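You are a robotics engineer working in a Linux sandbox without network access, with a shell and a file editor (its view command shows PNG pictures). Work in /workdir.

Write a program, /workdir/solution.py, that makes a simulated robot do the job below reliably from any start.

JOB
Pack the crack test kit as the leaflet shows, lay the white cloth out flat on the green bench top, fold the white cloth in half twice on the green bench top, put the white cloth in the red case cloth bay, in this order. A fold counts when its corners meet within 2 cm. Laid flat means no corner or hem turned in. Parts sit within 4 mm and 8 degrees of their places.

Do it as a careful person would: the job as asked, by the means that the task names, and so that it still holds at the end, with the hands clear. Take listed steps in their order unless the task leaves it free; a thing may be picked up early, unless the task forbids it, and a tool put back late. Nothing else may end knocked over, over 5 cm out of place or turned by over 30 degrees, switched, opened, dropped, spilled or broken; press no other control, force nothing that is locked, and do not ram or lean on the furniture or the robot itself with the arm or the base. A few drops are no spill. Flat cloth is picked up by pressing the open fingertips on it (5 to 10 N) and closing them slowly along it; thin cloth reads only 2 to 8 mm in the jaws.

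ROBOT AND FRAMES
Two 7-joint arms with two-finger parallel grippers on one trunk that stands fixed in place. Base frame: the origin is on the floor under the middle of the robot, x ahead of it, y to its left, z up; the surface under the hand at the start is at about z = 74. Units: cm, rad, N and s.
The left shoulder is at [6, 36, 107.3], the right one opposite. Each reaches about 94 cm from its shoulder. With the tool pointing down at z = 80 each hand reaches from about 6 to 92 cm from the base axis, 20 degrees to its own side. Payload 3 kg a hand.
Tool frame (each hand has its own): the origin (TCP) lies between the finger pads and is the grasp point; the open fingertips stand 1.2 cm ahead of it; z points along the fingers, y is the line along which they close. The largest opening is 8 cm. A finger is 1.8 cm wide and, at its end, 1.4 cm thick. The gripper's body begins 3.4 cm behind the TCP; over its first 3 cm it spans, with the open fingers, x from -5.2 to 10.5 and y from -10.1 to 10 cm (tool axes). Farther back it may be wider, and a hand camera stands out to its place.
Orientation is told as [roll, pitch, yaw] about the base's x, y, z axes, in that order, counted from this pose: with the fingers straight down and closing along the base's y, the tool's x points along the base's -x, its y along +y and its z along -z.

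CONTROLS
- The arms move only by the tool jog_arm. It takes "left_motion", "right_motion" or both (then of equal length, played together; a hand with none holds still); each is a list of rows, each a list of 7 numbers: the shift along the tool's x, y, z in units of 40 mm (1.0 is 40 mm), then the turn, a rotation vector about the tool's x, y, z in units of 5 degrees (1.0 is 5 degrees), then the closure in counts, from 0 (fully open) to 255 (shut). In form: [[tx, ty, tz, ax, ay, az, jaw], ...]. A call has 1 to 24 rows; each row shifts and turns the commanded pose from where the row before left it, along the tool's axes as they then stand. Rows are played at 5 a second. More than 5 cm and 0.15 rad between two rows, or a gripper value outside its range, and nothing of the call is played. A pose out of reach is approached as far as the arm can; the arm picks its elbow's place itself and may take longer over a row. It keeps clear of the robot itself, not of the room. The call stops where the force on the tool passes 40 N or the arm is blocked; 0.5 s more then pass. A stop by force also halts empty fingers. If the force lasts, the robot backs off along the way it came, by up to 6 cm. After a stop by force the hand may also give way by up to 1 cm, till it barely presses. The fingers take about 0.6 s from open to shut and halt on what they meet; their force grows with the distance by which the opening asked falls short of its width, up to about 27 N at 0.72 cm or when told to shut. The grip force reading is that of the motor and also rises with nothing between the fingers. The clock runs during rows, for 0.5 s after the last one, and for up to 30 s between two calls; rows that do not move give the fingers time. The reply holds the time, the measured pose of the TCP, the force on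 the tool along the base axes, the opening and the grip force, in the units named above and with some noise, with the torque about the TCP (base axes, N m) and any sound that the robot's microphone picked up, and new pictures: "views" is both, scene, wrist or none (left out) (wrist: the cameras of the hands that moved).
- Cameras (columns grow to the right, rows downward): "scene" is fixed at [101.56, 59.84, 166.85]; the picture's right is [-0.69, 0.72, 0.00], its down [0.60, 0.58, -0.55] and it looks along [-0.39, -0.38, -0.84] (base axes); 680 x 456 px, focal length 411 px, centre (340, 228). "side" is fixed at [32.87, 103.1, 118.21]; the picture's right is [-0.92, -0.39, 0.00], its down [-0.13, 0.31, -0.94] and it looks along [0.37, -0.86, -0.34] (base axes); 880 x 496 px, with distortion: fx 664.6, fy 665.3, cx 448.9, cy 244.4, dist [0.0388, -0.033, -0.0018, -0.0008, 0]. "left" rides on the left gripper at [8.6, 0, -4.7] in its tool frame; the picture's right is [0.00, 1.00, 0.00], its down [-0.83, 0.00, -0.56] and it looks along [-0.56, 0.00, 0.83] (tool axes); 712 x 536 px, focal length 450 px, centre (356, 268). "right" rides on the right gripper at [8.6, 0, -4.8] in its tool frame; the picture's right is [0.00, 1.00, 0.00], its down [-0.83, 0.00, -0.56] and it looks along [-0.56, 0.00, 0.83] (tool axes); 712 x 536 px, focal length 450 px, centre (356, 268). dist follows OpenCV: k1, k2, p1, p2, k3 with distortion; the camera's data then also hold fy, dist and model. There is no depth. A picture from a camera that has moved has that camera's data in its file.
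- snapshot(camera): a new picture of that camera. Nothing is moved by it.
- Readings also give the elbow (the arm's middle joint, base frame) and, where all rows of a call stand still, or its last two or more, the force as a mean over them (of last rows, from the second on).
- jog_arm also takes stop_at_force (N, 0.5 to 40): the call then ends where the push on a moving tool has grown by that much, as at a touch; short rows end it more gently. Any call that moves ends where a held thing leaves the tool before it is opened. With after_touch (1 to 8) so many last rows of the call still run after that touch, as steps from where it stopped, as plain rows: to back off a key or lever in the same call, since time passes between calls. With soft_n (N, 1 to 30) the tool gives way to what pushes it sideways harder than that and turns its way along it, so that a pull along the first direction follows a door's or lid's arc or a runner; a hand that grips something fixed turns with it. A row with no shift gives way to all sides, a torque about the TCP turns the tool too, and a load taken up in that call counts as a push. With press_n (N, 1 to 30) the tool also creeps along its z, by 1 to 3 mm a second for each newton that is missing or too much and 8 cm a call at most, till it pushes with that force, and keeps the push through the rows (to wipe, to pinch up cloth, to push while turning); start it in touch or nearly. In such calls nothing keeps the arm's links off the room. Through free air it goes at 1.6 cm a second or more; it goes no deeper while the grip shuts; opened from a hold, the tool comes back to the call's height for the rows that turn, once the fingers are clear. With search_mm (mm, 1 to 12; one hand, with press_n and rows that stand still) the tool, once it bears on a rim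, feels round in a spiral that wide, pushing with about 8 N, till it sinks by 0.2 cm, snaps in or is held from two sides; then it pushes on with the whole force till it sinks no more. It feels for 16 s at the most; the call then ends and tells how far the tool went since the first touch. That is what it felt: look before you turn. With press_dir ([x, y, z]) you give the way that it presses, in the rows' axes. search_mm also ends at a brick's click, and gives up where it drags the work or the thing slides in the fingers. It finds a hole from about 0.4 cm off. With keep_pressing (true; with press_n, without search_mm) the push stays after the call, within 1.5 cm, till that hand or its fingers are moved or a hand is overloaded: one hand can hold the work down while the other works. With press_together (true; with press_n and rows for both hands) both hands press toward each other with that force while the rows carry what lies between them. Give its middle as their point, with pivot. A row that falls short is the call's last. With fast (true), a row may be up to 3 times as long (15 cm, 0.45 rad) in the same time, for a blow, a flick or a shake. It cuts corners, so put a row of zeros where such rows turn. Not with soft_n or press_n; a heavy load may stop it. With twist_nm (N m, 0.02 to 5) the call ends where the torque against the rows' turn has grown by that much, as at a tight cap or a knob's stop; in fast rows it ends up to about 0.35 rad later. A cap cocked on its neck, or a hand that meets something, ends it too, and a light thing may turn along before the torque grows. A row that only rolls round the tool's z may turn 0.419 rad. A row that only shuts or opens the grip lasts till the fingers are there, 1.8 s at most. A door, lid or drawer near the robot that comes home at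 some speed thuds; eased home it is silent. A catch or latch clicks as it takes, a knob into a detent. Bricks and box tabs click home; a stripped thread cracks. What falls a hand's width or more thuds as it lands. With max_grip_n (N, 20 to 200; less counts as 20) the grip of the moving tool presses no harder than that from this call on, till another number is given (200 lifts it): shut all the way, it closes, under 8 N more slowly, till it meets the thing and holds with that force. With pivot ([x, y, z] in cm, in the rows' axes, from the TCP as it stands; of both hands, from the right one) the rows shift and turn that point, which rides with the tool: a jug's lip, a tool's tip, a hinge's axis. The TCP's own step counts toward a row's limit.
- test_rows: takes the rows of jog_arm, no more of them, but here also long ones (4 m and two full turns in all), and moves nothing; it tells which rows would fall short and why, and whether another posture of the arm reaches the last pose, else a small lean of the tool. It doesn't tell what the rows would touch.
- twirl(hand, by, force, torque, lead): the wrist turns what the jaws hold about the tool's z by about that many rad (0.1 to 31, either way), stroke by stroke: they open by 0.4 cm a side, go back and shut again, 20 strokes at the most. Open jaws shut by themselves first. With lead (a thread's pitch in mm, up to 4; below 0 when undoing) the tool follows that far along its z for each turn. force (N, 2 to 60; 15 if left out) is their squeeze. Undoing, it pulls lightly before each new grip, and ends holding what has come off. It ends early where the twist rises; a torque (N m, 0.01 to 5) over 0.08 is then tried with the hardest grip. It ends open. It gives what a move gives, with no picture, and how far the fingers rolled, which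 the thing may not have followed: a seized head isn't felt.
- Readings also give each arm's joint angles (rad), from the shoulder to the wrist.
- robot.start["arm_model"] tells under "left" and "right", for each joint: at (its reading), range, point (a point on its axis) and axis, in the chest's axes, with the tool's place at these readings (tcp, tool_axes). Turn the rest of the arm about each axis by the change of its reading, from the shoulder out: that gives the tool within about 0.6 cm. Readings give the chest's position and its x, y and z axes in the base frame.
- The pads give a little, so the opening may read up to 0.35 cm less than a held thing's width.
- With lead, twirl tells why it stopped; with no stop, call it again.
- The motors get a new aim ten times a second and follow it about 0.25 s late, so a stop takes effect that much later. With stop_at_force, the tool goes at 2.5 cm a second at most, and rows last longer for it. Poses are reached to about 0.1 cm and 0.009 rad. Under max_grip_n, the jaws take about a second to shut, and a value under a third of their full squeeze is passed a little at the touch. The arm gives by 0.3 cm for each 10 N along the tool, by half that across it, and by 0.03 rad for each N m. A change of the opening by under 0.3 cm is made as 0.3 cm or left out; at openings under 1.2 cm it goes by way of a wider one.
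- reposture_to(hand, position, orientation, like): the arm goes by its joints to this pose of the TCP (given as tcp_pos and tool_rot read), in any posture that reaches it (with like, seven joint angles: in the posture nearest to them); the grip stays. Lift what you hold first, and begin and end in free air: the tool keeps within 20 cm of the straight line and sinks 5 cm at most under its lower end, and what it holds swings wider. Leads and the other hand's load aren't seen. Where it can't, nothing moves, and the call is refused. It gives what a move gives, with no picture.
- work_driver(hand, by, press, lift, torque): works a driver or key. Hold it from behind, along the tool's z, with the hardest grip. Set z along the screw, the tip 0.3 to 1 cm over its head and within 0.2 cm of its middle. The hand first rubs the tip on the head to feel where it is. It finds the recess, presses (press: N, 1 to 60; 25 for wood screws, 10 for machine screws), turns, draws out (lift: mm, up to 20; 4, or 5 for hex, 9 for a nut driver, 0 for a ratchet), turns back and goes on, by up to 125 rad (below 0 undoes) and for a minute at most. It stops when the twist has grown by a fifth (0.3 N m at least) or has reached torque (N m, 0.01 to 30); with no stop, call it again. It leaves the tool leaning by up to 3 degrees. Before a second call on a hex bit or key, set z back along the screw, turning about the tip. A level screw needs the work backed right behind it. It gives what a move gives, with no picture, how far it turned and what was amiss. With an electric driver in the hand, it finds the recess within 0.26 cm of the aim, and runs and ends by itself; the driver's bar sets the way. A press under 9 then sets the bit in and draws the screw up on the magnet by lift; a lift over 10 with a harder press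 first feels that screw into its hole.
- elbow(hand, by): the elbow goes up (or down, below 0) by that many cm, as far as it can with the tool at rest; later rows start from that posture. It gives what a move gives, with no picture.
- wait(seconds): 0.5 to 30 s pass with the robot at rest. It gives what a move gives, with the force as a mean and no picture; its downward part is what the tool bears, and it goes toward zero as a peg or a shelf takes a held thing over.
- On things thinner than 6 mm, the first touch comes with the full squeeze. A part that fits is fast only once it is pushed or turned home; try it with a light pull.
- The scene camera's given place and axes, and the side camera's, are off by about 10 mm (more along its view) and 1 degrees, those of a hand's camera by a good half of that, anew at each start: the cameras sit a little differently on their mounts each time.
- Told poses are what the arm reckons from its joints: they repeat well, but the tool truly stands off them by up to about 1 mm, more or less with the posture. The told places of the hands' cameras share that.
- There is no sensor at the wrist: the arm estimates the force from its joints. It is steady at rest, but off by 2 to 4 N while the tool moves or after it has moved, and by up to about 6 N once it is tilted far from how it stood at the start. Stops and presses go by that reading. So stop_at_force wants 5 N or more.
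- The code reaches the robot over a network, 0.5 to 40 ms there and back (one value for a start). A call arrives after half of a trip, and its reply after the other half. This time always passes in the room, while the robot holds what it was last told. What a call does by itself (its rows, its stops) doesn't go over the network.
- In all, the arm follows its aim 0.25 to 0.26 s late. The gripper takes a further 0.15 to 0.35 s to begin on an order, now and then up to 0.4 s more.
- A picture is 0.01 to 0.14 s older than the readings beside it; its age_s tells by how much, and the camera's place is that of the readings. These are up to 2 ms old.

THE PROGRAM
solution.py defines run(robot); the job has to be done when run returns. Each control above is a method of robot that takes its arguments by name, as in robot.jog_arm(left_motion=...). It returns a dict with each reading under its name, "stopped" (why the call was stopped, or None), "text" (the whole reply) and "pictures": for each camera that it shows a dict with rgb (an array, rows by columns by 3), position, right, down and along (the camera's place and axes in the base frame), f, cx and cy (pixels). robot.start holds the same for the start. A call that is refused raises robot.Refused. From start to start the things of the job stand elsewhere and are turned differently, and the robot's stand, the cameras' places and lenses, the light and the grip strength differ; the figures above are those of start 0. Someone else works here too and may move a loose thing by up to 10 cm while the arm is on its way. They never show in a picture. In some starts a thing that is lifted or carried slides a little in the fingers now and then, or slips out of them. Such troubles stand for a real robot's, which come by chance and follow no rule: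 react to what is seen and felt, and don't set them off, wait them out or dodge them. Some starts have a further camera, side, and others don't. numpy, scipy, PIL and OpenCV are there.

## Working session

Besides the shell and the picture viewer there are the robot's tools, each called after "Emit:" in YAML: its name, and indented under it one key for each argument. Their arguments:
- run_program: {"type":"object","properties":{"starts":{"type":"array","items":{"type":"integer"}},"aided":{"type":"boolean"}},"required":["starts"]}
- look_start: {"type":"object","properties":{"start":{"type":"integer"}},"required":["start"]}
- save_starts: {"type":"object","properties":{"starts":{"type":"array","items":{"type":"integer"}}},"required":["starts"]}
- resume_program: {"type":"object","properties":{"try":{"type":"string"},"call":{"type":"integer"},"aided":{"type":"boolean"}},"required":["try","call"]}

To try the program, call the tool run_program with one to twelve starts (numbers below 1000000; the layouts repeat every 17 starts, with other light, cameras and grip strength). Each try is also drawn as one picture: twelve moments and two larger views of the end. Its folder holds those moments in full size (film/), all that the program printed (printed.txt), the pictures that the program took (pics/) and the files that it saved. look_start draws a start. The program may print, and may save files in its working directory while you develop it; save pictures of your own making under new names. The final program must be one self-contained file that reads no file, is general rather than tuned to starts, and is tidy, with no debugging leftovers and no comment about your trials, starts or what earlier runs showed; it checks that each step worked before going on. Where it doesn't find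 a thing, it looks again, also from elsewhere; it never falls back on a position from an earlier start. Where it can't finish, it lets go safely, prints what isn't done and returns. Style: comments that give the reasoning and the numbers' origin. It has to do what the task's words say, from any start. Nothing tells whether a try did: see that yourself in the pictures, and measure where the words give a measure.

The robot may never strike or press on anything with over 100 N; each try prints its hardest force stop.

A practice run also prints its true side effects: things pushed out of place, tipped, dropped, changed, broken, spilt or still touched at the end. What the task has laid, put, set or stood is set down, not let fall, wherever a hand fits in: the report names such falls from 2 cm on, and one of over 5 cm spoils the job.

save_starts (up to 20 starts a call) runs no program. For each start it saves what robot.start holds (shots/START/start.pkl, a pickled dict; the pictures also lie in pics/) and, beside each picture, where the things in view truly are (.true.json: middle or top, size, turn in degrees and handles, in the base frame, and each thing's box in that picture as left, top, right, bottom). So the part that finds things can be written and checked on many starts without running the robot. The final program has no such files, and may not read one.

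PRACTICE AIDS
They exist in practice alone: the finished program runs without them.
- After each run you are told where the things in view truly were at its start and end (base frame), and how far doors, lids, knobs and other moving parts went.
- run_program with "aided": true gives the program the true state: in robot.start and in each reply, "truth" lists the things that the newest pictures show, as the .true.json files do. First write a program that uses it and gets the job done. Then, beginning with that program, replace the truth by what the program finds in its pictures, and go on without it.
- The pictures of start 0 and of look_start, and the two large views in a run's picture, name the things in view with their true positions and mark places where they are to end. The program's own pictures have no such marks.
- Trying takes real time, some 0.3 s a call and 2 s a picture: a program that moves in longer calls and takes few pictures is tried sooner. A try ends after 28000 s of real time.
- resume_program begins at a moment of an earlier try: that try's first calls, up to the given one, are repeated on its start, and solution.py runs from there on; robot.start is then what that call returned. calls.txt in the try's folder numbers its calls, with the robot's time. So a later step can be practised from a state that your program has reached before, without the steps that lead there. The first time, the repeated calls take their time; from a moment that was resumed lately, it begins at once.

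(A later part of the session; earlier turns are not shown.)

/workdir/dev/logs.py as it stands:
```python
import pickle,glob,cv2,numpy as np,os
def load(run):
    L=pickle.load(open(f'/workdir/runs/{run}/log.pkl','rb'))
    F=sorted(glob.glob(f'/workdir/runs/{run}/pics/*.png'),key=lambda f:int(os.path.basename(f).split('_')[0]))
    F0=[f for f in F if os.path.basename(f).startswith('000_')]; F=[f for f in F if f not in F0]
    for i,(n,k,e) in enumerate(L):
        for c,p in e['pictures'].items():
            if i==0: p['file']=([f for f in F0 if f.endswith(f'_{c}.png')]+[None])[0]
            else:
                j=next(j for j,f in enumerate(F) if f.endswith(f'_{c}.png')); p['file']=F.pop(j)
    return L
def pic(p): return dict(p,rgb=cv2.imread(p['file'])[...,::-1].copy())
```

```bash
cd /workdir && cat dev/m1_motion.py dev/m2_room.py dev/m5_place.py
```

```text
import math
from dataclasses import dataclass, replace

import cv2
import numpy as np
from scipy import ndimage
from scipy.optimize import least_squares
from scipy.spatial.transform import Rotation

BENCH_Z = 74.0
HANDS = ("left", "right")
OTHER = {"left": "right", "right": "left"}
SHOULDER = {"left": np.array([6.0, 36.0, 107.3]), "right": np.array([6.0, -36.0, 107.3])}
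TOOL_DOWN = np.diag([-1.0, 1.0, -1.0])
UP = np.array([0.0, 0.0, 1.0])
FINGERTIP = 1.2
FELL_SHORT = "the arm fell short"


class Unfinished(Exception):
    """A step cannot be completed."""


def unit(v):
    v = np.asarray(v, float)
    return v / np.maximum(np.linalg.norm(v, axis=-1, keepdims=True), 1e-9)


def heading(angle):
    return np.array([math.cos(angle), math.sin(angle)])


def wrap(angle, period=2 * math.pi):
    return (angle + period / 2) % period - period / 2


def at(xy, z):
    return np.array([xy[0], xy[1], z], float)


def turn_z(angle):
    c, s = math.cos(angle), math.sin(angle)
    return np.array([[c, -s, 0.0], [s, c, 0.0], [0.0, 0.0, 1.0]])


@dataclass(frozen=True)
class Pose:
    """A tool pose: place of the TCP, heading, forward tilt of the fingers, sideways roll, opening."""
    p: np.ndarray
    yaw: float = 0.0
    tilt: float = 0.0
    roll: float = 0.0
    gap: float = 8.0

    @property
    def axes(self):
        angles = np.stack(np.broadcast_arrays(self.roll, -self.tilt, self.yaw), -1)
        return Rotation.from_euler("xyz", angles).as_matrix() @ TOOL_DOWN

    def but(self, **changes):
        return replace(self, **changes)

    def moved(self, by):
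        return replace(self, p=self.p + by)

    def at_height(self, z):
        return replace(self, p=at(self.p, z))

    def toward(self, other, share):
        return Pose(*(a + (b - a) * share for a, b in zip(
            (self.p, self.yaw, self.tilt, self.roll, self.gap),
            (other.p, other.yaw, other.tilt, other.roll, other.gap))))


class Arms:
    def __init__(self, robot):
        self.robot = robot
        self.reply = robot.start
        self.aim = {}
        for hand in HANDS:
            self.aim[hand] = Pose(np.zeros(3))
            gap = 0.0 if self.reply[hand + "_grip_force"] > 5 else min(8.0, self.width(hand) + 0.02)
            self.aim[hand] = self.measured(hand).but(gap=gap)

    def width(self, hand):
        return self.reply[hand + "_width"]

    def force(self, hand):
        return np.array(self.reply.get(hand + "_mean force", self.reply[hand + "_wrist_force"]), float)

    def measured(self, hand):
        roll, pitch, yaw = self.reply[hand + "_tool_rot"]
        aim = self.aim[hand]
        return Pose(np.array(self.reply[hand + "_tcp_pos"], float), aim.yaw + wrap(yaw - aim.yaw), -pitch, roll, aim.gap)

    def _steps(self, paths, step, turn):
        now = {hand: self.aim[hand] for hand in paths}
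        steps = []
        for goals in zip(*paths.values()):
            goals = dict(zip(paths, goals))
            count = 1
            for hand, goal in goals.items():
                a = now[hand]
                angle = math.hypot(abs(goal.yaw - a.yaw) + abs(goal.roll - a.roll), goal.tilt - a.tilt)
                count = max(count, math.ceil(np.linalg.norm(goal.p - a.p) / step - 1e-6), math.ceil(angle / turn))
            steps += [{hand: now[hand].toward(goals[hand], i / count) for hand in goals} for i in range(1, count + 1)]
            now = goals
        return steps

    def _rows(self, hand, steps):
        rows, before = [], self.aim[hand]
        for poses in steps:
            pose, axes = poses[hand], before.axes
            turn = Rotation.from_matrix(axes.T @ pose.axes).as_rotvec(degrees=True)
            closure = min(255.0, max(0.0, 255 * (1 - pose.gap / 8)))
            rows.append([float(v) for v in (*(axes.T @ (pose.p - before.p) / 4), *(turn / 5), closure)])
            before = pose
        return rows

    def _follow(self, hand, now):
        """Where the arm fell short or crept, later rows count from where it is. Errors under 0.25 cm
        and 0.013 rad are only the joints' friction, and the command itself is still the aim."""
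        aim = self.aim[hand]
        if np.linalg.norm(aim.p - now.p) > 0.25:
            aim = aim.but(p=now.p)
        if Rotation.from_matrix(aim.axes.T @ now.axes).magnitude() > 0.013:
            aim = now.but(p=aim.p)
        self.aim[hand] = aim

    def play(self, paths, step=4.0, turn=0.13, **options):
        """Moves the hands through their lists of poses, in step. Returns why it stopped, or None."""
        steps = self._steps(paths, step, turn)
        for first in range(0, len(steps), 24):
            chunk = steps[first:first + 24]
            lines = {hand: [self.aim[hand]] + [poses[hand] for poses in chunk] for hand in paths}
            self.reply = self.robot.jog_arm(**{hand + "_motion": self._rows(hand, chunk) for hand in paths}, **options)
            stopped = self.reply["stopped"]
            if "press_n" not in options and any(np.linalg.norm(self.measured(hand).p - line[-1].p) > 2.0 for hand, line in lines.items()):
                stopped = stopped or FELL_SHORT
            for hand, line in lines.items():
                self.aim[hand] = line[-1]
                now = self.measured(hand)
                if stopped:
                    fine = [a.toward(b, s) for a, b in zip(line, line[1:]) for s in np.linspace(0, 1, 11)]
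                    self.aim[hand] = min(fine, key=lambda q: np.linalg.norm(q.p - now.p) + 5 * abs(q.yaw - now.yaw) + 5 * abs(q.tilt - now.tilt))
                self._follow(hand, now)
            if stopped:
                return stopped
        return None

    def would_reach(self, paths):
        steps = self._steps(paths, 400.0, 10.0)
        return "fall short" not in self.robot.test_rows(**{hand + "_motion": self._rows(hand, steps) for hand in paths})["text"]

    def twist(self, hand):
        """How far the upper arm has rolled from elbow up, or the forearm beyond the 0.7 rad that sideways leans need.
        The arm lets both drift to keep other joints off their ends."""
        joints = self.reply[hand + "_joint angles"]
        return max(abs(joints[2]), abs(joints[4]) - 0.7)

    def reposture(self, hand, pose, like):
        try:
            self.reply = self.robot.reposture_to(hand=hand, position=pose.p.tolist(), orientation=[pose.roll, -pose.tilt, pose.yaw], like=like)
        except self.robot.Refused:
            return
        self.aim[hand] = pose.but(gap=self.aim[hand].gap)
        self._follow(hand, self.measured(hand))

    def move(self, hand, *poses, **options):
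        return self.play({hand: list(poses)}, **options)

    def set_gap(self, hand, gap, **options):
        self.aim[hand] = self.aim[hand].but(gap=gap)
        return self.move(hand, self.aim[hand], **options)


# ---------------------------------------------------------------- reach and clearance

@dataclass(frozen=True)
class Column:
    """An obstacle that stands on the bench: a box with rounded corners, up to the height top."""
    middle: np.ndarray
    top: float
    half: tuple = (0.0, 0.0)
    radius: float = 0.0
    yaw: float = 0.0

    def distance(self, points):
        local = np.abs((points[..., :2] - self.middle) @ turn_z(self.yaw)[:2, :2]) - self.half
        beside = np.linalg.norm(np.maximum(local, 0), axis=-1) + np.minimum(local.max(-1), 0) - self.radius
        above = points[..., 2] - self.top
        return np.hypot(np.maximum(beside, 0), np.maximum(above, 0)) + np.minimum(np.maximum(beside, above), 0)


def lattice(*axes):
    return np.stack(np.meshgrid(*axes, indexing="ij"), -1).reshape(-1, len(axes))


# The rigid part of the hand in the tool frame: body, connector, camera with its bracket.
HAND_POINTS = np.vstack([lattice([-1.7, 1.7], np.linspace(-10.3, 10.3, 11), [-3.4]),
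                         lattice([-2.4, 2.4], np.linspace(-10.3, 10.3, 11), [-5.5, -9.5]),
                         lattice([-3.2, 3.2], np.linspace(-10.0, 10.0, 7), [-13.0]),
                         lattice([-5.2, -3.6], [-1.5, 0.0, 1.5], [-4.0, -6.3, -8.6]),
                         lattice([7.4, 9.2, 11.1], [-2.1, 0.0, 2.1], [-4.7, -6.7, -8.8]),
                         lattice([4.8], [-2.0, 2.0], [-7.0])])


def finger_points(gap):
    section = np.array([[0.0, 1.2], [1.4, 1.2], [1.4, -0.3], [2.0, -1.5], [2.6, -2.7]])
    return np.array([[x, side * (gap / 2 + y), z] for x in (-0.9, 0.9) for side in (-1, 1) for y, z in section])


def dot(a, b):
    return (a * b).sum(-1)


class Postures:
    """How an arm stands, elbow up, for each of a list of tool poses (link lengths from arm_model)."""

    def __init__(self, hand, poses):
        p, yaw, tilt, roll = (np.array(v) for v in zip(*((q.p, q.yaw, q.tilt, q.roll) for q in poses)))
        self.p, self.axes, self.gap = p, Pose(p, yaw, tilt, roll).axes, max(q.gap for q in poses)
        fingers = self.axes[..., 2]
        flange = p - 20.7 * fingers
        wrist = flange + 8.8 * unit(SHOULDER[hand] - flange)
        for _ in range(3):
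            span = np.linalg.norm(wrist - SHOULDER[hand], axis=-1)
            line = unit(wrist - SHOULDER[hand])
            left = unit(np.cross(UP, line))
            # Upper arm (32.7) and forearm (39.3) form a triangle; the forearm's axis is 0.21 rad steeper.
            drop = np.arccos(np.clip((39.3 ** 2 + span ** 2 - 32.7 ** 2) / (78.6 * span), -1, 1))[:, None] + 0.21
            forearm = np.cos(drop) * line - np.sin(drop) * np.cross(line, left)
            hinge = np.cross(forearm, fingers)
            # The wrist's hinge is square to forearm and fingers. It stays level when they are in line.
            level = np.abs(dot(fingers, left)) < 0.15
            across = unit(np.where(level[:, None], left - dot(left, fingers)[:, None] * fingers, hinge))
            wrist = flange - 8.8 * np.cross(fingers, across)
        twist = yaw + wrap(np.arctan2(-dot(across, self.axes[..., 0]), dot(across, self.axes[..., 1])) - yaw)
        twist *= 1 if hand == "left" else -1
        bend = np.arctan2(dot(hinge, across), dot(forearm, fingers))
        # Margins in cm (a rad counts 10): elbow stretched or folded, the last joint's ends, wrist bent
        # too far either way, and a hinge that stands on end.
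        self.elbow_spare = np.minimum(71.3 - span, span - 27.0)
        self.spare = np.min([self.elbow_spare, 10 * (1.9 - twist), 10 * (twist + 3.45), 10 * (2.25 - bend),
                             10 * (bend - np.where(level, -0.3, 0.3)), 10 * dot(across, left) - 2], axis=0)
        # Balls that cover the wrist, its housing (13 cm to the arm's left) and the forearm.
        back, side, self.radii = np.array([(0, 0, 5.6), (0, 4, 5.3), (0, 8.5, 5.0), (7, 8, 4.2), (14, 7, 4.0),
                                           (20, 3, 5.5), (27, 0, 6.0)]).T
        self.balls = wrist[:, None] - back[:, None] * forearm[:, None] + side[:, None] * across[:, None]

    def clearance(self, columns, load=None):
        """The least distance of the arm, and of a load's points (tool frame), from the obstacles.
        These are solid down to the bench, so a clear pose can also be reached straight from above."""
        local = np.vstack([HAND_POINTS, finger_points(self.gap)] + ([] if load is None else [load]))
        points = np.concatenate([self.p[:, None] + local @ self.axes.transpose(0, 2, 1), self.balls], 1)
        radii = np.r_[np.zeros(len(local)), self.radii]
        over_bench = points[:, :len(HAND_POINTS), 2].min(1) - BENCH_Z
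        return np.min([over_bench] + [(column.distance(points) - radii).min(1) for column in columns], axis=0)


def between(a, b):
    count = math.ceil(max(np.linalg.norm(b.p - a.p) / 2.0, abs(b.yaw - a.yaw) / 0.2, abs(b.tilt - a.tilt) / 0.2, 1))
    return [a.toward(b, i / count) for i in range(count + 1)]


def route(hand, start, goal, columns, load=None, margin=1.5):
    """Up, across and down: the lowest way that clears everything by the margin."""
    options = []
    for z in np.arange(min(start.p[2], goal.p[2]), max(start.p[2], goal.p[2], 120.0) + 1, 1.5):
        ends = [q.at_height(max(z, q.p[2])) for q in (start, goal)]
        options.append((Postures(hand, between(*ends)).clearance(columns, load).min(), ends))
        if options[-1][0] >= margin:
            break
    return max(options, key=lambda option: option[0])[1] + [goal]


CAMERA_PLACE = np.array([8.6, 0.0, -4.75])
CAMERA_AXIS = np.array([-0.556, 0.0, 0.831])
CAMERA_SLANT = 0.59


def looking(hand, xy, distance, yaw):
    """The pose from which the hand's camera sees xy in its middle, as steeply as the arm allows."""
    poses = [Pose(np.zeros(3), yaw, slant - CAMERA_SLANT) for slant in sorted(np.arange(-0.4, 0.91, 0.05), key=abs)]
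    poses = [q.but(p=at(xy, BENCH_Z) - q.axes @ (CAMERA_PLACE + distance * CAMERA_AXIS)) for q in poses]
    return poses[np.argmax(np.minimum(Postures(hand, poses).spare, 1.0))]


# ---------------------------------------------------------------- the workplace

PARKED = {"left": Pose(np.array([36.0, 52.0, 110.0])), "right": Pose(np.array([36.0, -52.0, 110.0]))}
# The joints there with the elbow up; the arms are mirror images, so one list does for both.
PARKED_JOINTS = [-0.49, -0.85, 0.0, 2.6, 0.0, 1.4, -0.49]
# Where the hand camera looks, from the case's middle, and with which heading.
CASE_VIEWS = [((4, -2), 1.2), ((4, -2), -0.2), ((4, -4), -1.6), ((10, -6), -3.0)]
PART_VIEWS = [((15, -32), -3.3), ((-8, -32), -3.1), ((0, -32), -1.5)]
FURTHER_VIEWS = [[((0, -5), -1.0), ((12, -22), -0.3), ((-5, -48), -1.0)], [((18, -45), -0.6), ((-5, 20), 0.0), ((-8, -25), 0.3)]]
# The shares of a thing's edges that must show for it to count as found, and for a doubtful fit to be believed.
FOUND, SURE = 0.5, 0.75
# Until the parts are found, anything as tall as a can may stand anywhere.
ANYWHERE = [Column(np.array([65.0, 0.0]), BENCH_Z + 15.5, (45.0, 80.0))]


class Workplace:
    """The robot, and what it has seen of the bench."""

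    def __init__(self, robot):
        self.robot, self.arms = robot, Arms(robot)
        self.cameras = {hand: Camera() for hand in HANDS}
        self.case, self.near_edge, self.pockets = None, None, {}
        self.parts, self.overview = {}, []
        self.leaflet = []
        self.unknown = ANYWHERE
        self.doing = 0

    def obstacles(self, without=None):
        parts = [part.column for name, part in self.parts.items() if name != without]
        return parts + self.leaflet + self.unknown + (self.case.columns if self.case else [])

    def travel(self, hand, goal, load=None, without=None, margin=3.0):
        """Takes a hand to a pose through free air. Returns why it stopped, or None."""
        return self.arms.move(hand, *route(hand, self.arms.aim[hand], goal, self.obstacles(without), load, margin), turn=0.145)

    def park(self, hand):
        arms = self.arms
        stuck = np.linalg.norm(arms.aim[hand].p - PARKED[hand].p) > 3 and self.travel(hand, PARKED[hand])
        if stuck:
            arms.move(hand, arms.aim[hand].at_height(PARKED[hand].p[2]))
        if stuck or arms.twist(hand) > 0.4:
            arms.reposture(hand, PARKED[hand], PARKED_JOINTS)

    def go(self, hand, goal):
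        """The same for an empty hand that works alone; the other one makes way first."""
        self.park(OTHER[hand])
        stopped = FELL_SHORT if self.arms.twist(hand) > 1.25 else self.travel(hand, goal)
        if stopped != FELL_SHORT:
            return stopped
        self.park(hand)
        return self.travel(hand, goal)

    def look(self, hand):
        picture = self.robot.snapshot(camera=hand)["pictures"][hand]
        return View(picture, self.cameras[hand], self.arms.measured(hand).but(gap=self.arms.width(hand)))

    def look_at(self, hand, xy, distance, yaw):
        poses = [looking(hand, xy, distance + farther, yaw) for farther in (0, 4, 8, 12)]
        self.go(hand, poses[np.argmax(np.minimum(Postures(hand, poses).clearance(self.obstacles()), 3.0))])
        return self.look(hand)

    def find_case(self):
        """Finds the case, and calibrates the left camera on it. Returns the views."""
        for xy in [(50, 26), (62, 26), (50, 10), (50, 42), (55, -5)]:
            views = [self.look_at("left", xy, 48, 0.0)]
            case, support = search_case(views)
            if support > 0.35:
                views += [self.look_at("left", case.xy(offset), 39, yaw) for offset, yaw in CASE_VIEWS]
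                case, support = calibrate(views, case, (1.0, 1.0, 0.05), self.parts.values())
                if support > 0.6:
                    self.case = case
                    return views
        raise Unfinished("the case is not to be seen")

    def follow_case(self):
        """Finds the case again, as it may have been moved; what is packed has gone along. Returns the views."""
        views = [self.look_at("left", self.case.xy((2, -2)), 44, yaw) for yaw in (0.0, -1.0)]
        case, support = self.case.fitted(views, self.parts.values())
        if support < 0.6:
            case, support = search_case(views)
        if support < 0.4:
            raise Unfinished("the case is not to be seen")
        self.case = case
        self.parts = {name: self.home(part.kind) if part.sunk else part for name, part in self.parts.items()}
        return views

    def calibrate_right_camera(self):
        for distance in (44, 50):
            views = [self.look_at("right", self.case.xy((3, -5)), distance, yaw) for yaw in (0.4, 1.4)]
            if calibrate(views, self.case, (0, 0, 0), self.parts.values())[1] > 0.85:
                return

    def survey(self):
        """Finds everything but the cloth."""
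        views = self.find_case()
        self.read_tags(views)
        self.leaflet = search_leaflet(views, self.case)[0]
        self.calibrate_right_camera()
        self.find_parts(KINDS)
        self.leaflet, score = search_leaflet(views + self.overview, self.case)
        if score < FOUND:
            self.leaflet = [Column(self.case.xy((32, 4)), BENCH_Z + 26.5, (12.0, 30.0))]
        self.near_edge, score = search_near_edge(views + self.overview, self.case)
        if score < FOUND:
            raise Unfinished("the bench's near edge is not to be seen")

    def read_tags(self, views):
        """Each can belongs in the pocket that is tagged with its colour."""
        spots = np.array([at(self.case.xy(tag), Case.CAN_FOAM) for tag in Case.TAGS])[:, None] + lattice([0], [-1, 0, 1], [0])
        colours = ("blue", "red", "white")
        shares = agreement(views, lambda eye: [(colour, spots) for colour in colours])
        self.pockets = {colour + " can": Case.CAN_POCKETS[share.argmax()] for colour, share in zip(colours, shares)}
        if len(set(self.pockets.values())) < 3:
            raise Unfinished("the pockets' tags cannot be told apart")
        self.pockets.update(Case.SMALL_POCKETS)

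    def home(self, kind):
        """The part as it is to sit in its pocket."""
        pocket = self.pockets[kind.name]
        rim = Case.CAN_FOAM if pocket in Case.CAN_POCKETS else Case.LOW_FOAM
        return Part(kind, at(self.case.xy(pocket), Case.FLOOR), turn_z(self.case.yaw), rim - Case.FLOOR)

    def others(self, kind):
        return [part for name, part in self.parts.items() if name != kind.name]

    def resting_places(self):
        """Points, 0.4 cm apart, of the bench and of the case's floor and foam."""
        xy = self.case.middle + lattice(np.arange(-22, 41, 0.4), np.arange(-70, 36, 0.4))
        places = np.c_[xy, np.full(len(xy), BENCH_Z)]
        places[self.case.footprint.distance(places) < 0, 2] = Case.FLOOR
        for foam in self.case.columns[-2:]:
            places[foam.distance(places) < 0, 2] = foam.top
        return places

    def find_parts(self, kinds):
        """Finds these parts, on the bench at first, then in the case too and from further places."""
        for kind in kinds:
            self.parts.pop(kind.name, None)
        self.overview, self.unknown, places = [], ANYWHERE, self.resting_places()
        for round_, spots in enumerate([PART_VIEWS] + FURTHER_VIEWS):
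            self.overview += [self.look_at("left", self.case.xy(offset), 48, yaw) for offset, yaw in spots]
            for kind in kinds:
                if kind.name not in self.parts:
                    self._find_part(kind, places if round_ else places[places[:, 2] == BENCH_Z], round_ > 0)
            if len(self.parts) == len(KINDS):
                self.unknown = []
                return
        raise Unfinished("not to be seen: " + ", ".join(kind.name for kind in kinds if kind.name not in self.parts))

    def _find_part(self, kind, places, thorough):
        found = (search_part(kind, self.overview, places, attitude, self.others(kind)) for attitude in attitudes(kind))
        standing = next(found)
        best = standing if standing[1] > 0.8 else max(standing, *found, key=lambda option: option[1])
        if best[1] > (FOUND if thorough else 0.65):
            self.parts[kind.name] = best[0]
```

```bash
cd /workdir && grep -n -i "torch" runs/067_start155/notes.txt | cut -c1-230 | head -40; echo; tail -25 runs/067_start164/notes.txt | cut -c1-220
```

```text
15:[24 55s] search_part  -> (torch[71.42, 9.22, 74.0] 0.92)
45:[84 148s] find_in_fingers (torch[71.45, 9.21, 77.0] 0.10 False) -> (torch[71.37, 9.19, 77.13] 1.00)
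46:[84 148s] take  -> (torch[71.37, 9.19, 77.13] -)
51:[101 173s] search_part  -> (torch[60.55, 2.97, 74.0] 0.45)
52:[101 173s] search_part  -> (torch[69.42, 8.04, 75.7] up[-0.86, -0.5, -0.04] 0.96)
61:[120 215s] search_part  -> (torch[60.81, 2.99, 74.0] 0.44)
62:[120 215s] search_part  -> (torch[69.43, 8.13, 75.7] up[-0.85, -0.52, -0.04] 0.97)
71:[139 258s] search_part  -> (torch[60.67, 2.75, 74.0] 0.42)
72:[139 258s] search_part  -> (torch[69.52, 8.11, 75.7] up[-0.85, -0.53, -0.04] 0.97)
81:[158 300s] search_part  -> (torch[60.94, 2.71, 74.0] 0.41)
82:[158 300s] search_part  -> (torch[69.58, 8.06, 75.7] up[-0.84, -0.54, -0.04] 0.96)
91:[177 346s] search_part  -> (torch[61.16, 2.33, 74.0] 0.41)
92:[177 346s] search_part  -> (torch[69.79, 7.88, 75.7] up[-0.83, -0.56, -0.04] 0.96)
101:[196 388s] search_part  -> (torch[61.46, 2.46, 74.0] 0.40)
102:[196 388s] search_part  -> (torch[69.9, 7.77, 75.7] up[-0.83, -0.56, -0.04] 0.97)
111:[215 432s] search_part  -> (torch[63.24, 0.75, 74.0] 0.37)
112:[215 432s] search_part  -> (torch[71.65, 5.09, 75.7] up[-0.87, -0.49, -0.04] 0.97)
121:[234 474s] search_part  -> (torch[65.22, -0.82, 74.0] 0.38)
122:[234 474s] search_part  -> (torch[73.04, 2.66, 75.7] up[-0.9, -0.44, -0.04] 0.94)
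131:[253 516s] search_part  -> (torch[63.9, -1.59, 74.0] 0.38)
132:[253 516s] search_part  -> (torch[73.27, 2.38, 75.7] up[-0.9, -0.44, -0.04] 0.97)
141:[272 558s] search_part  -> (torch[64.2, -1.68, 74.0] 0.38)
142:[272 558s] search_part  -> (torch[73.33, 2.29, 75.7] up[-0.89, -0.45, -0.04] 0.97)
151:[291 601s] search_part  -> (torch[64.11, -2.09, 74.0] 0.38)
152:[291 601s] search_part  -> (torch[73.37, 2.26, 75.7] up[-0.88, -0.47, -0.04] 0.98)

                                  ~~~~~~~~^^^^^^^
  File "solution.py", line 2019, in run
    stow_cloth(w)
    ~~~~~~~~~~^^^
  File "solution.py", line 2004, in stow_cloth
    return put_in_bay(w, square)
  File "solution.py", line 2125, in h
    try: r = g(*a, **k)
             ~^^^^^^^^^
  File "solution.py", line 1968, in put_in_bay
    if hover(w, sheet, grasp) and not pinch(w, grasp, force):
                                      ~~~~~^^^^^^^^^^^^^^^^^
  File "solution.py", line 2063, in g
    r = f(*a, **k); LOG.note(name, short([x for x in a if short(x) != '-']) if args else '', '->', short(r)); return r
  File "solution.py", line 1577, in pinch
    arms.play({hand: [arms.aim[hand].at_height(TOUCH_Z + 2.3).but(gap=0.0)] for hand in poses}, step=1.0)
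    ~~~~~~~~~^^^^^^^^^^^^^^^^^^^^^^^^^^^^^^^^^^^^^^^^^^^^^^^^^^^^^^^^^^^^^^^^^^^^^^^^^^^^^^^^^^^^^^^^^^^^
  File "solution.py", line 136, in play
    self.reply = self.robot.jog_arm(**{hand + "_motion": self._rows(hand, chunk) for hand in paths}, **options)
                 ~~~~~~~~~~~~~~~~~~^^^^^^^^^^^^^^^^^^^^^^^^^^^^^^^^^^^^^^^^^^^^^^^^^^^^^^^^^^^^^^^^^^^^^^^^^^^^
  File "solution.py", line 2042, in f
    if s.t > s.cap: raise RuntimeError('cap')
                    ^^^^^^^^^^^^^^^^^^^^^^^^^
RuntimeError: cap
```

```bash
cd /workdir && sed -n 44,72p runs/067_start155/notes.txt | cut -c1-260; echo; grep -n "CLOTH square" -A42 runs/067_start164/notes.txt | cut -c1-200 | grep -v "^.*File\|\^\^" | head -50; cat /tmp/k5.py; cat tools/shot.py
```

```text
[77 139s] plan_transfer  -> (0.73 P[71.4, 9.2, 82.8] y-0.50 t0.30 r0.00 g4.0 P[59.7, 18.6, 83.2] y-0.30 t0.30 r0.00 g3.2)
[84 148s] find_in_fingers (torch[71.45, 9.21, 77.0] 0.10 False) -> (torch[71.37, 9.19, 77.13] 1.00)
[84 148s] take  -> (torch[71.37, 9.19, 77.13] -)
[85 150s] STOP stopped in row 4 (left hand): the held thing left the tool; the commanded pose is now the measured one
[87 152s] transfer  -> False
[91 157s] is_there  -> False
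[95 163s] is_there  -> False
[101 173s] search_part  -> (torch[60.55, 2.97, 74.0] 0.45)
[101 173s] search_part  -> (torch[69.42, 8.04, 75.7] up[-0.86, -0.5, -0.04] 0.96)
[101 173s] search_part  -> (magnifier[55.24, -7.4, 74.0] 0.93)
[101 173s] search_part  -> (brush[42.81, -10.81, 74.0]y1.22 0.96)
[101 173s] find_again  -> None
[101 173s] plan_transfer  -> (3.05 P[61.6, 3.5, 77.5] y-2.61 t-0.67 r0.00 g4.0 P[67.6, 0.0, 83.1] y-1.70 t0.90 r0.00 g3.2)
[101 173s] plan_transfer  -> (3.86 P[61.6, 3.5, 77.5] y3.67 t-0.57 r0.00 g4.0 P[67.6, 0.0, 83.1] y1.70 t1.00 r0.00 g3.2)
[108 188s] take  -> None
[108 188s] transfer  -> False
[112 195s] is_there  -> False
[120 215s] search_part  -> (torch[60.81, 2.99, 74.0] 0.44)
[120 215s] search_part  -> (torch[69.43, 8.13, 75.7] up[-0.85, -0.52, -0.04] 0.97)
[120 215s] search_part  -> (magnifier[55.22, -7.42, 74.0] 0.93)
[120 215s] search_part  -> (brush[42.79, -10.82, 74.0]y1.22 0.96)
[120 215s] find_again  -> None
[120 215s] plan_transfer  -> (2.80 P[61.7, 3.4, 77.5] y-2.59 t-0.77 r0.00 g4.0 P[49.6, 4.0, 83.0] y-2.50 t0.80 r0.00 g3.2)
[120 215s] plan_transfer  -> (3.81 P[61.7, 3.4, 77.5] y3.69 t-0.57 r0.00 g4.0 P[49.6, 4.0, 83.1] y2.70 t1.00 r0.00 g3.2)
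[127 230s] take  -> None
[127 230s] transfer  -> False
[131 237s] is_there  -> False
[139 258s] search_part  -> (torch[60.67, 2.75, 74.0] 0.42)
[139 258s] search_part  -> (torch[69.52, 8.11, 75.7] up[-0.85, -0.53, -0.04] 0.97)

144:[286 562s] CLOTH square 3.4 [[53.9, -33.3, 74.2], [53.8, -31.7, 74.1], [52.3, -30.3, 74.5], [53.7, -31.9, 74.3]] 0.27 77.40
145-[286 562s] Sheet.misfit  -> (1.01 2.66 2.20)
146-[293 576s] slide (right P[62.6, -23.0, 75.8] y0.03 t0.00 r0.00 g8.0 ([-10.18, 5.02] 1.54)) -> None
147-[296 584s] CLOTH turned 3.4 [[62.7, -27.3, 74.2], [61.0, -27.3, 74.1], [59.6, -28.7, 74.5], [61.3, -27.4, 74.3]] 0.27 77.40
148-[303 594s] pinch  -> ()
149-[304 594s] CLOTH bay pinch 3.4 [[62.5, -25.7, 74.1], [61.0, -26.0, 74.1], [59.6, -27.4, 74.5], [61.2, -26.1, 74.3]] 0.25 80.30
150-[304 594s] width 0.22 4.20 10
151-[316 616s] pinch  -> ()
152-[317 616s] CLOTH bay pinch 3.5 [[62.1, -25.8, 74.2], [60.8, -26.5, 74.1], [59.3, -27.9, 74.5], [60.7, -26.6, 74.4]] 0.25 78.90
153-[317 616s] width 0.30 5.40 10
154-[328 651s] Traceback (most recent call last):
156-    try: go(LOG)
159-    LOG.cap = 640; choose(robot); real_run(robot); mark(' t%d' % LOG.t)
162-    stow_cloth(w)
165-    return put_in_bay(w, square)
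167-    try: r = g(*a, **k)
170-    if hover(w, sheet, grasp) and not pinch(w, grasp, force):
173-    r = f(*a, **k); LOG.note(name, short([x for x in a if short(x) != '-']) if args else '', '->', short(r)); return r
175-    arms.play({hand: [arms.aim[hand].at_height(TOUCH_Z + 2.3).but(gap=0.0)] for hand in poses}, step=1.0)
178-    self.reply = self.robot.jog_arm(**{hand + "_motion": self._rows(hand, chunk) for hand in paths}, **options)
181-    if s.t > s.cap: raise RuntimeError('cap')
183-RuntimeError: cap
184-
import sys; sys.path.insert(0,'/workdir/dev')
from logs import *
L=load(sys.argv[1])
for i in range(int(sys.argv[2]),int(sys.argv[3])):
    n,k,e=L[i]
    if n=='jog_arm': print(i,round(e['t']),len(k.get('left_motion',k.get('right_motion'))),k.get('press_n'),e['left_tcp_pos'],e['right_tcp_pos'],e['left_width'],e['right_width'],e['left_wrist_force'],e['right_wrist_force'],(e['stopped'] or '')[:80])
"""shot.py out cols scale run:call ... -> montage of the pictures of these calls, prints cloth truth"""
import sys; sys.path.insert(0,'/workdir/dev')
from logs import *
out,cols,scale=sys.argv[1],int(sys.argv[2]),float(sys.argv[3]); ims=[]; cache={}
for a in sys.argv[4:]:
    r,cs=a.split(':')
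    if r not in cache: cache[r]=load(os.path.basename(glob.glob('/workdir/runs/'+r.replace('_','_start'))[0]))
    L=cache[r]
    for c in cs.split(','):
        i=int(c)
        while i>0 and not L[i][2]['pictures']: i-=1
        for p in L[i][2]['pictures'].values():
            im=cv2.resize(cv2.imread(p['file']),(int(712*scale),int(536*scale)),interpolation=cv2.INTER_AREA); cv2.putText(im,'%s:%d'%(r,i),(3,14),0,.5,(0,255,255),1); ims.append(im)
        if os.environ.get('T'):
            for t in L[i][2].get('truth') or []:
                if t['name'].endswith(os.environ['T']): print(r,i,t.get('own_corners') or t['centre'],t.get('lies_open',t.get('tilt')),t.get('top_z',''))
ims+=[ims[0]*0]*(-len(ims)%cols)
cv2.imwrite(out,np.vstack([np.hstack(ims[i:i+cols]) for i in range(0,len(ims),cols)]))
```

```bash
cd /workdir && python3 /tmp/k5.py 067_start155 84 109; T=torch python3 tools/shot.py view/a.png 3 0.6 067_155:84,104,106,107,123,125; grep -n "torch" dev/m4_things.py | head; sed -n 1,110p dev/m4_things.py
```

```text
85 150 12 None [71.45, 9.21, 100.14] [36.03, -52.01, 109.96] 0.0 7.99 [-1.7, -2.2, 0.3] [0.4, 0.1, -0.5] stopped in row 4 (left hand): the held thing left the tool; the commanded pose i
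86 151 1 None [71.45, 9.2, 100.19] [36.02, -52.02, 109.96] 7.99 7.99 [-1.9, -2.0, 0.5] [0.1, 0.6, -0.4] 
87 152 3 None [71.41, 9.19, 106.17] [36.02, -52.02, 109.96] 7.99 7.99 [-0.6, -1.2, -0.2] [-0.6, 0.4, -0.9] 
88 154 7 None [69.2, 9.88, 101.6] [36.03, -52.01, 109.96] 7.99 7.99 [-0.1, 0.6, 0.6] [0.2, -0.4, 0.1] 
90 157 11 None [71.54, 7.41, 101.71] [36.01, -52.02, 109.96] 7.99 7.99 [1.7, 0.7, -0.1] [1.3, 0.1, 2.5] 
92 160 11 None [64.0, 17.26, 101.38] [36.04, -51.99, 109.96] 7.99 7.99 [0.1, 0.6, 2.2] [-1.0, -0.2, -1.2] 
94 163 11 None [60.01, 14.06, 101.35] [36.02, -52.02, 109.95] 7.99 7.99 [1.7, 1.0, -0.1] [0.0, -0.5, 0.2] 
96 167 15 None [66.14, -1.23, 113.35] [36.03, -52.01, 109.96] 7.99 7.99 [-3.7, -2.1, -0.4] [0.6, -0.9, 0.9] 
98 170 8 None [43.05, -2.27, 113.32] [36.02, -52.0, 109.96] 7.99 7.99 [-1.8, -1.5, -0.9] [-1.9, 0.9, 0.9] 
100 173 14 None [55.78, -4.61, 113.54] [36.02, -52.03, 109.96] 7.99 7.99 [0.8, 0.8, -0.4] [-1.7, 0.8, 2.2] 
102 180 10 None [61.51, 3.42, 83.66] [36.02, -52.02, 109.96] 7.99 7.99 [-1.7, -2.0, -0.8] [-0.2, -1.8, 1.2] 
104 183 5 None [61.64, 3.48, 77.67] [36.01, -52.03, 109.96] 4.0 7.99 [-2.4, -1.1, 0.2] [-0.2, -1.9, 1.2] 
106 185 1 None [61.63, 3.44, 77.93] [36.01, -52.02, 109.96] 0.0 7.99 [-1.2, -1.5, 5.1] [0.9, -1.6, 1.1] 
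107 186 1 None [61.62, 3.44, 77.95] [36.02, -52.02, 109.96] 4.91 7.99 [-1.3, -1.0, -0.7] [0.8, -1.6, 1.0] 
108 188 3 None [61.55, 3.54, 83.64] [36.03, -52.01, 109.95] 4.91 7.99 [-0.8, -1.0, -1.2] [1.1, -1.3, 0.6] 
067_155 84 [71.4, 9.2, 82.6] 0 
067_155 103 [64.6, 5.3, 75.5] 93 
067_155 105 [64.6, 5.3, 75.5] 93 
067_155 105 [64.6, 5.3, 75.5] 93 
067_155 122 [64.7, 5.3, 75.4] 93 
067_155 124 [64.7, 5.3, 75.4] 93 
32:KINDS += [Kind("torch", ((3.55, 11.07, 1.19, "yellow"), (0.0, 2.4, 1.57, "dark")), 2.4, mark=0.58),
243:    SMALL_POCKETS = {"torch": (4.2, -11.37), "magnifier": (-2.0, -11.37), "brush": (-10.79, -11.37)}


# ---------------------------------------------------------------- the kit

@dataclass(frozen=True)
class Kind:
    """A part as it stands. Sections are (from height, to height, radius, colour), the main one first;
    the brush is a block whose half width stands in for the radius. depth is how far below its top
    the TCP goes, and mark the radius of a round button or lens on that top."""
    name: str
    sections: tuple
    depth: float
    mark: float = 0.0
    half_length: float = 0.0

    @property
    def height(self):
        return max(section[1] for section in self.sections)

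    @property
    def radius(self):
        return max(section[2] for section in self.sections)

    @property
    def width(self):
        """Between the fingers, which hold the top section."""
        return 2 * max(self.sections, key=lambda section: section[1])[2]


# In the leaflet's order. The sizes here and in Case were measured in the hand cameras' pictures.
KINDS = [Kind(colour + " can", ((0.72, 11.0, 2.6, colour), (11.67, 14.9, 2.42, colour)), 2.4) for colour in ("blue", "red", "white")]
KINDS += [Kind("torch", ((3.55, 11.07, 1.19, "yellow"), (0.0, 2.4, 1.57, "dark")), 2.4, mark=0.58),
          Kind("magnifier", ((2.15, 4.55, 1.49, "glossy"), (0.0, 1.3, 1.81, "dark")), 1.15, mark=1.16),
          Kind("brush", ((1.95, 3.97, 1.26, "wood"), (0.0, 1.95, 1.1, "yellow")), 1.7, half_length=3.9)]


def circle(radius, z, angles):
    c, s = np.cos(angles), np.sin(angles)
    return np.c_[radius * c, radius * s, z + 0 * c], np.c_[-s, c, 0 * c]


def rectangle(half_x, half_y, z, count=12):
    corners = np.array([[1, 1, 1], [-1, 1, 1], [-1, -1, 1], [1, -1, 1]]) * [half_x, half_y, z]
    sides = np.roll(corners, -1, 0) - corners
    points = corners[:, None] + np.linspace(0.12, 0.88, count)[:, None] * sides[:, None]
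    return points.reshape(-1, 3), np.repeat(unit(sides), count, 0)


def round_outline(kind, eye):
    """The outline of each section of a turned part, in the part's frame: two sides and two half rims."""
    bearing, distance = math.atan2(eye[1], eye[0]), math.hypot(eye[0], eye[1])
    curves = [(*circle(kind.mark, kind.height, np.arange(24) * math.pi / 12), UP, None, kind.mark > 0 and eye[2] > kind.height + 4)]
    for low, high, radius, colour in kind.sections:
        side, beside = math.acos(min(radius / max(distance, 0.1), 1)), distance > radius + 0.3
        middle, fan = UP * (low + high) / 2, np.linspace(-0.93, 0.93, 21)
        for z, faces_eye in ((low, eye[2] < low), (high, eye[2] > high)):
            outer = z in (0, kind.height)
            if faces_eye:
                curves.append((*circle(radius, z, bearing + math.pi + (math.pi - side) * fan), middle, colour, outer))
            else:
                curves.append((*circle(radius, z, bearing + side * fan), middle, colour, beside and (outer or colour not in ("dark", "glossy"))))
        heights = np.linspace(low + 0.15, high - 0.15, 7 + 4 * round((high - low) / 3))
        for angle in (bearing - side, bearing + side):
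            curves.append((circle(radius, heights, angle + 0 * heights)[0], UP, middle, colour, beside))
    return curves


def block_outline(kind, eye, fallen):
    """The outline of the brush's block: the edges between a face turned to the eye and one turned away.
    Of a fallen brush, those in line with the tufts (which end 0.3 cm short of the block) do not show."""
    (low, high, half_width, colour), (_, _, tuft_width, _) = kind.sections
    middle, half = UP * (low + high) / 2, np.array([kind.half_length, half_width, (high - low) / 2])
    tufts, curves = np.array([[0.3 - kind.half_length, -tuft_width, 0], [kind.half_length - 0.3, tuft_width, low]]), []
    for along, direction in enumerate(np.eye(3)):
        for signs in lattice([-1, 1], [-1, 1]):
            corner = np.insert(signs, along, 0)
            points = middle + (corner + np.linspace(-0.85, 0.85, (21, 13, 13)[along])[:, None] * direction) * half
            passes = (tufts[:, None] - eye) / (points - eye + 1e-9)
            in_line = passes.min(0).max(1) < passes.max(0).min(1)
            curves.append((points, direction, middle, colour, (((corner * (eye - middle) > half).sum() == 1) & ~(in_line & fallen))[:, None]))
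    return curves


@dataclass(frozen=True)
class Part:
    """A part somewhere: the middle of its foot, its own axes (z from the foot to the top), and how
    deep it is sunk in a pocket."""
    kind: Kind
    foot: np.ndarray
    axes: np.ndarray
    sunk: float = 0.0

    @property
    def yaw(self):
        return math.atan2(self.axes[1, 0], self.axes[0, 0])

    @property
    def upright(self):
        return self.axes[2, 2] > 0.9

    @property
    def balls(self):
        """Centres of balls of the part's radius that fill it."""
        kind = self.kind
        ends = max(kind.half_length - 1, 0)
        local = lattice(np.linspace(-ends, ends, 1 + int(2 * ends)), [0], np.linspace(1, kind.height - 1, int(kind.height)))
        return self.foot + local @ self.axes.T

    @property
    def column(self):
```

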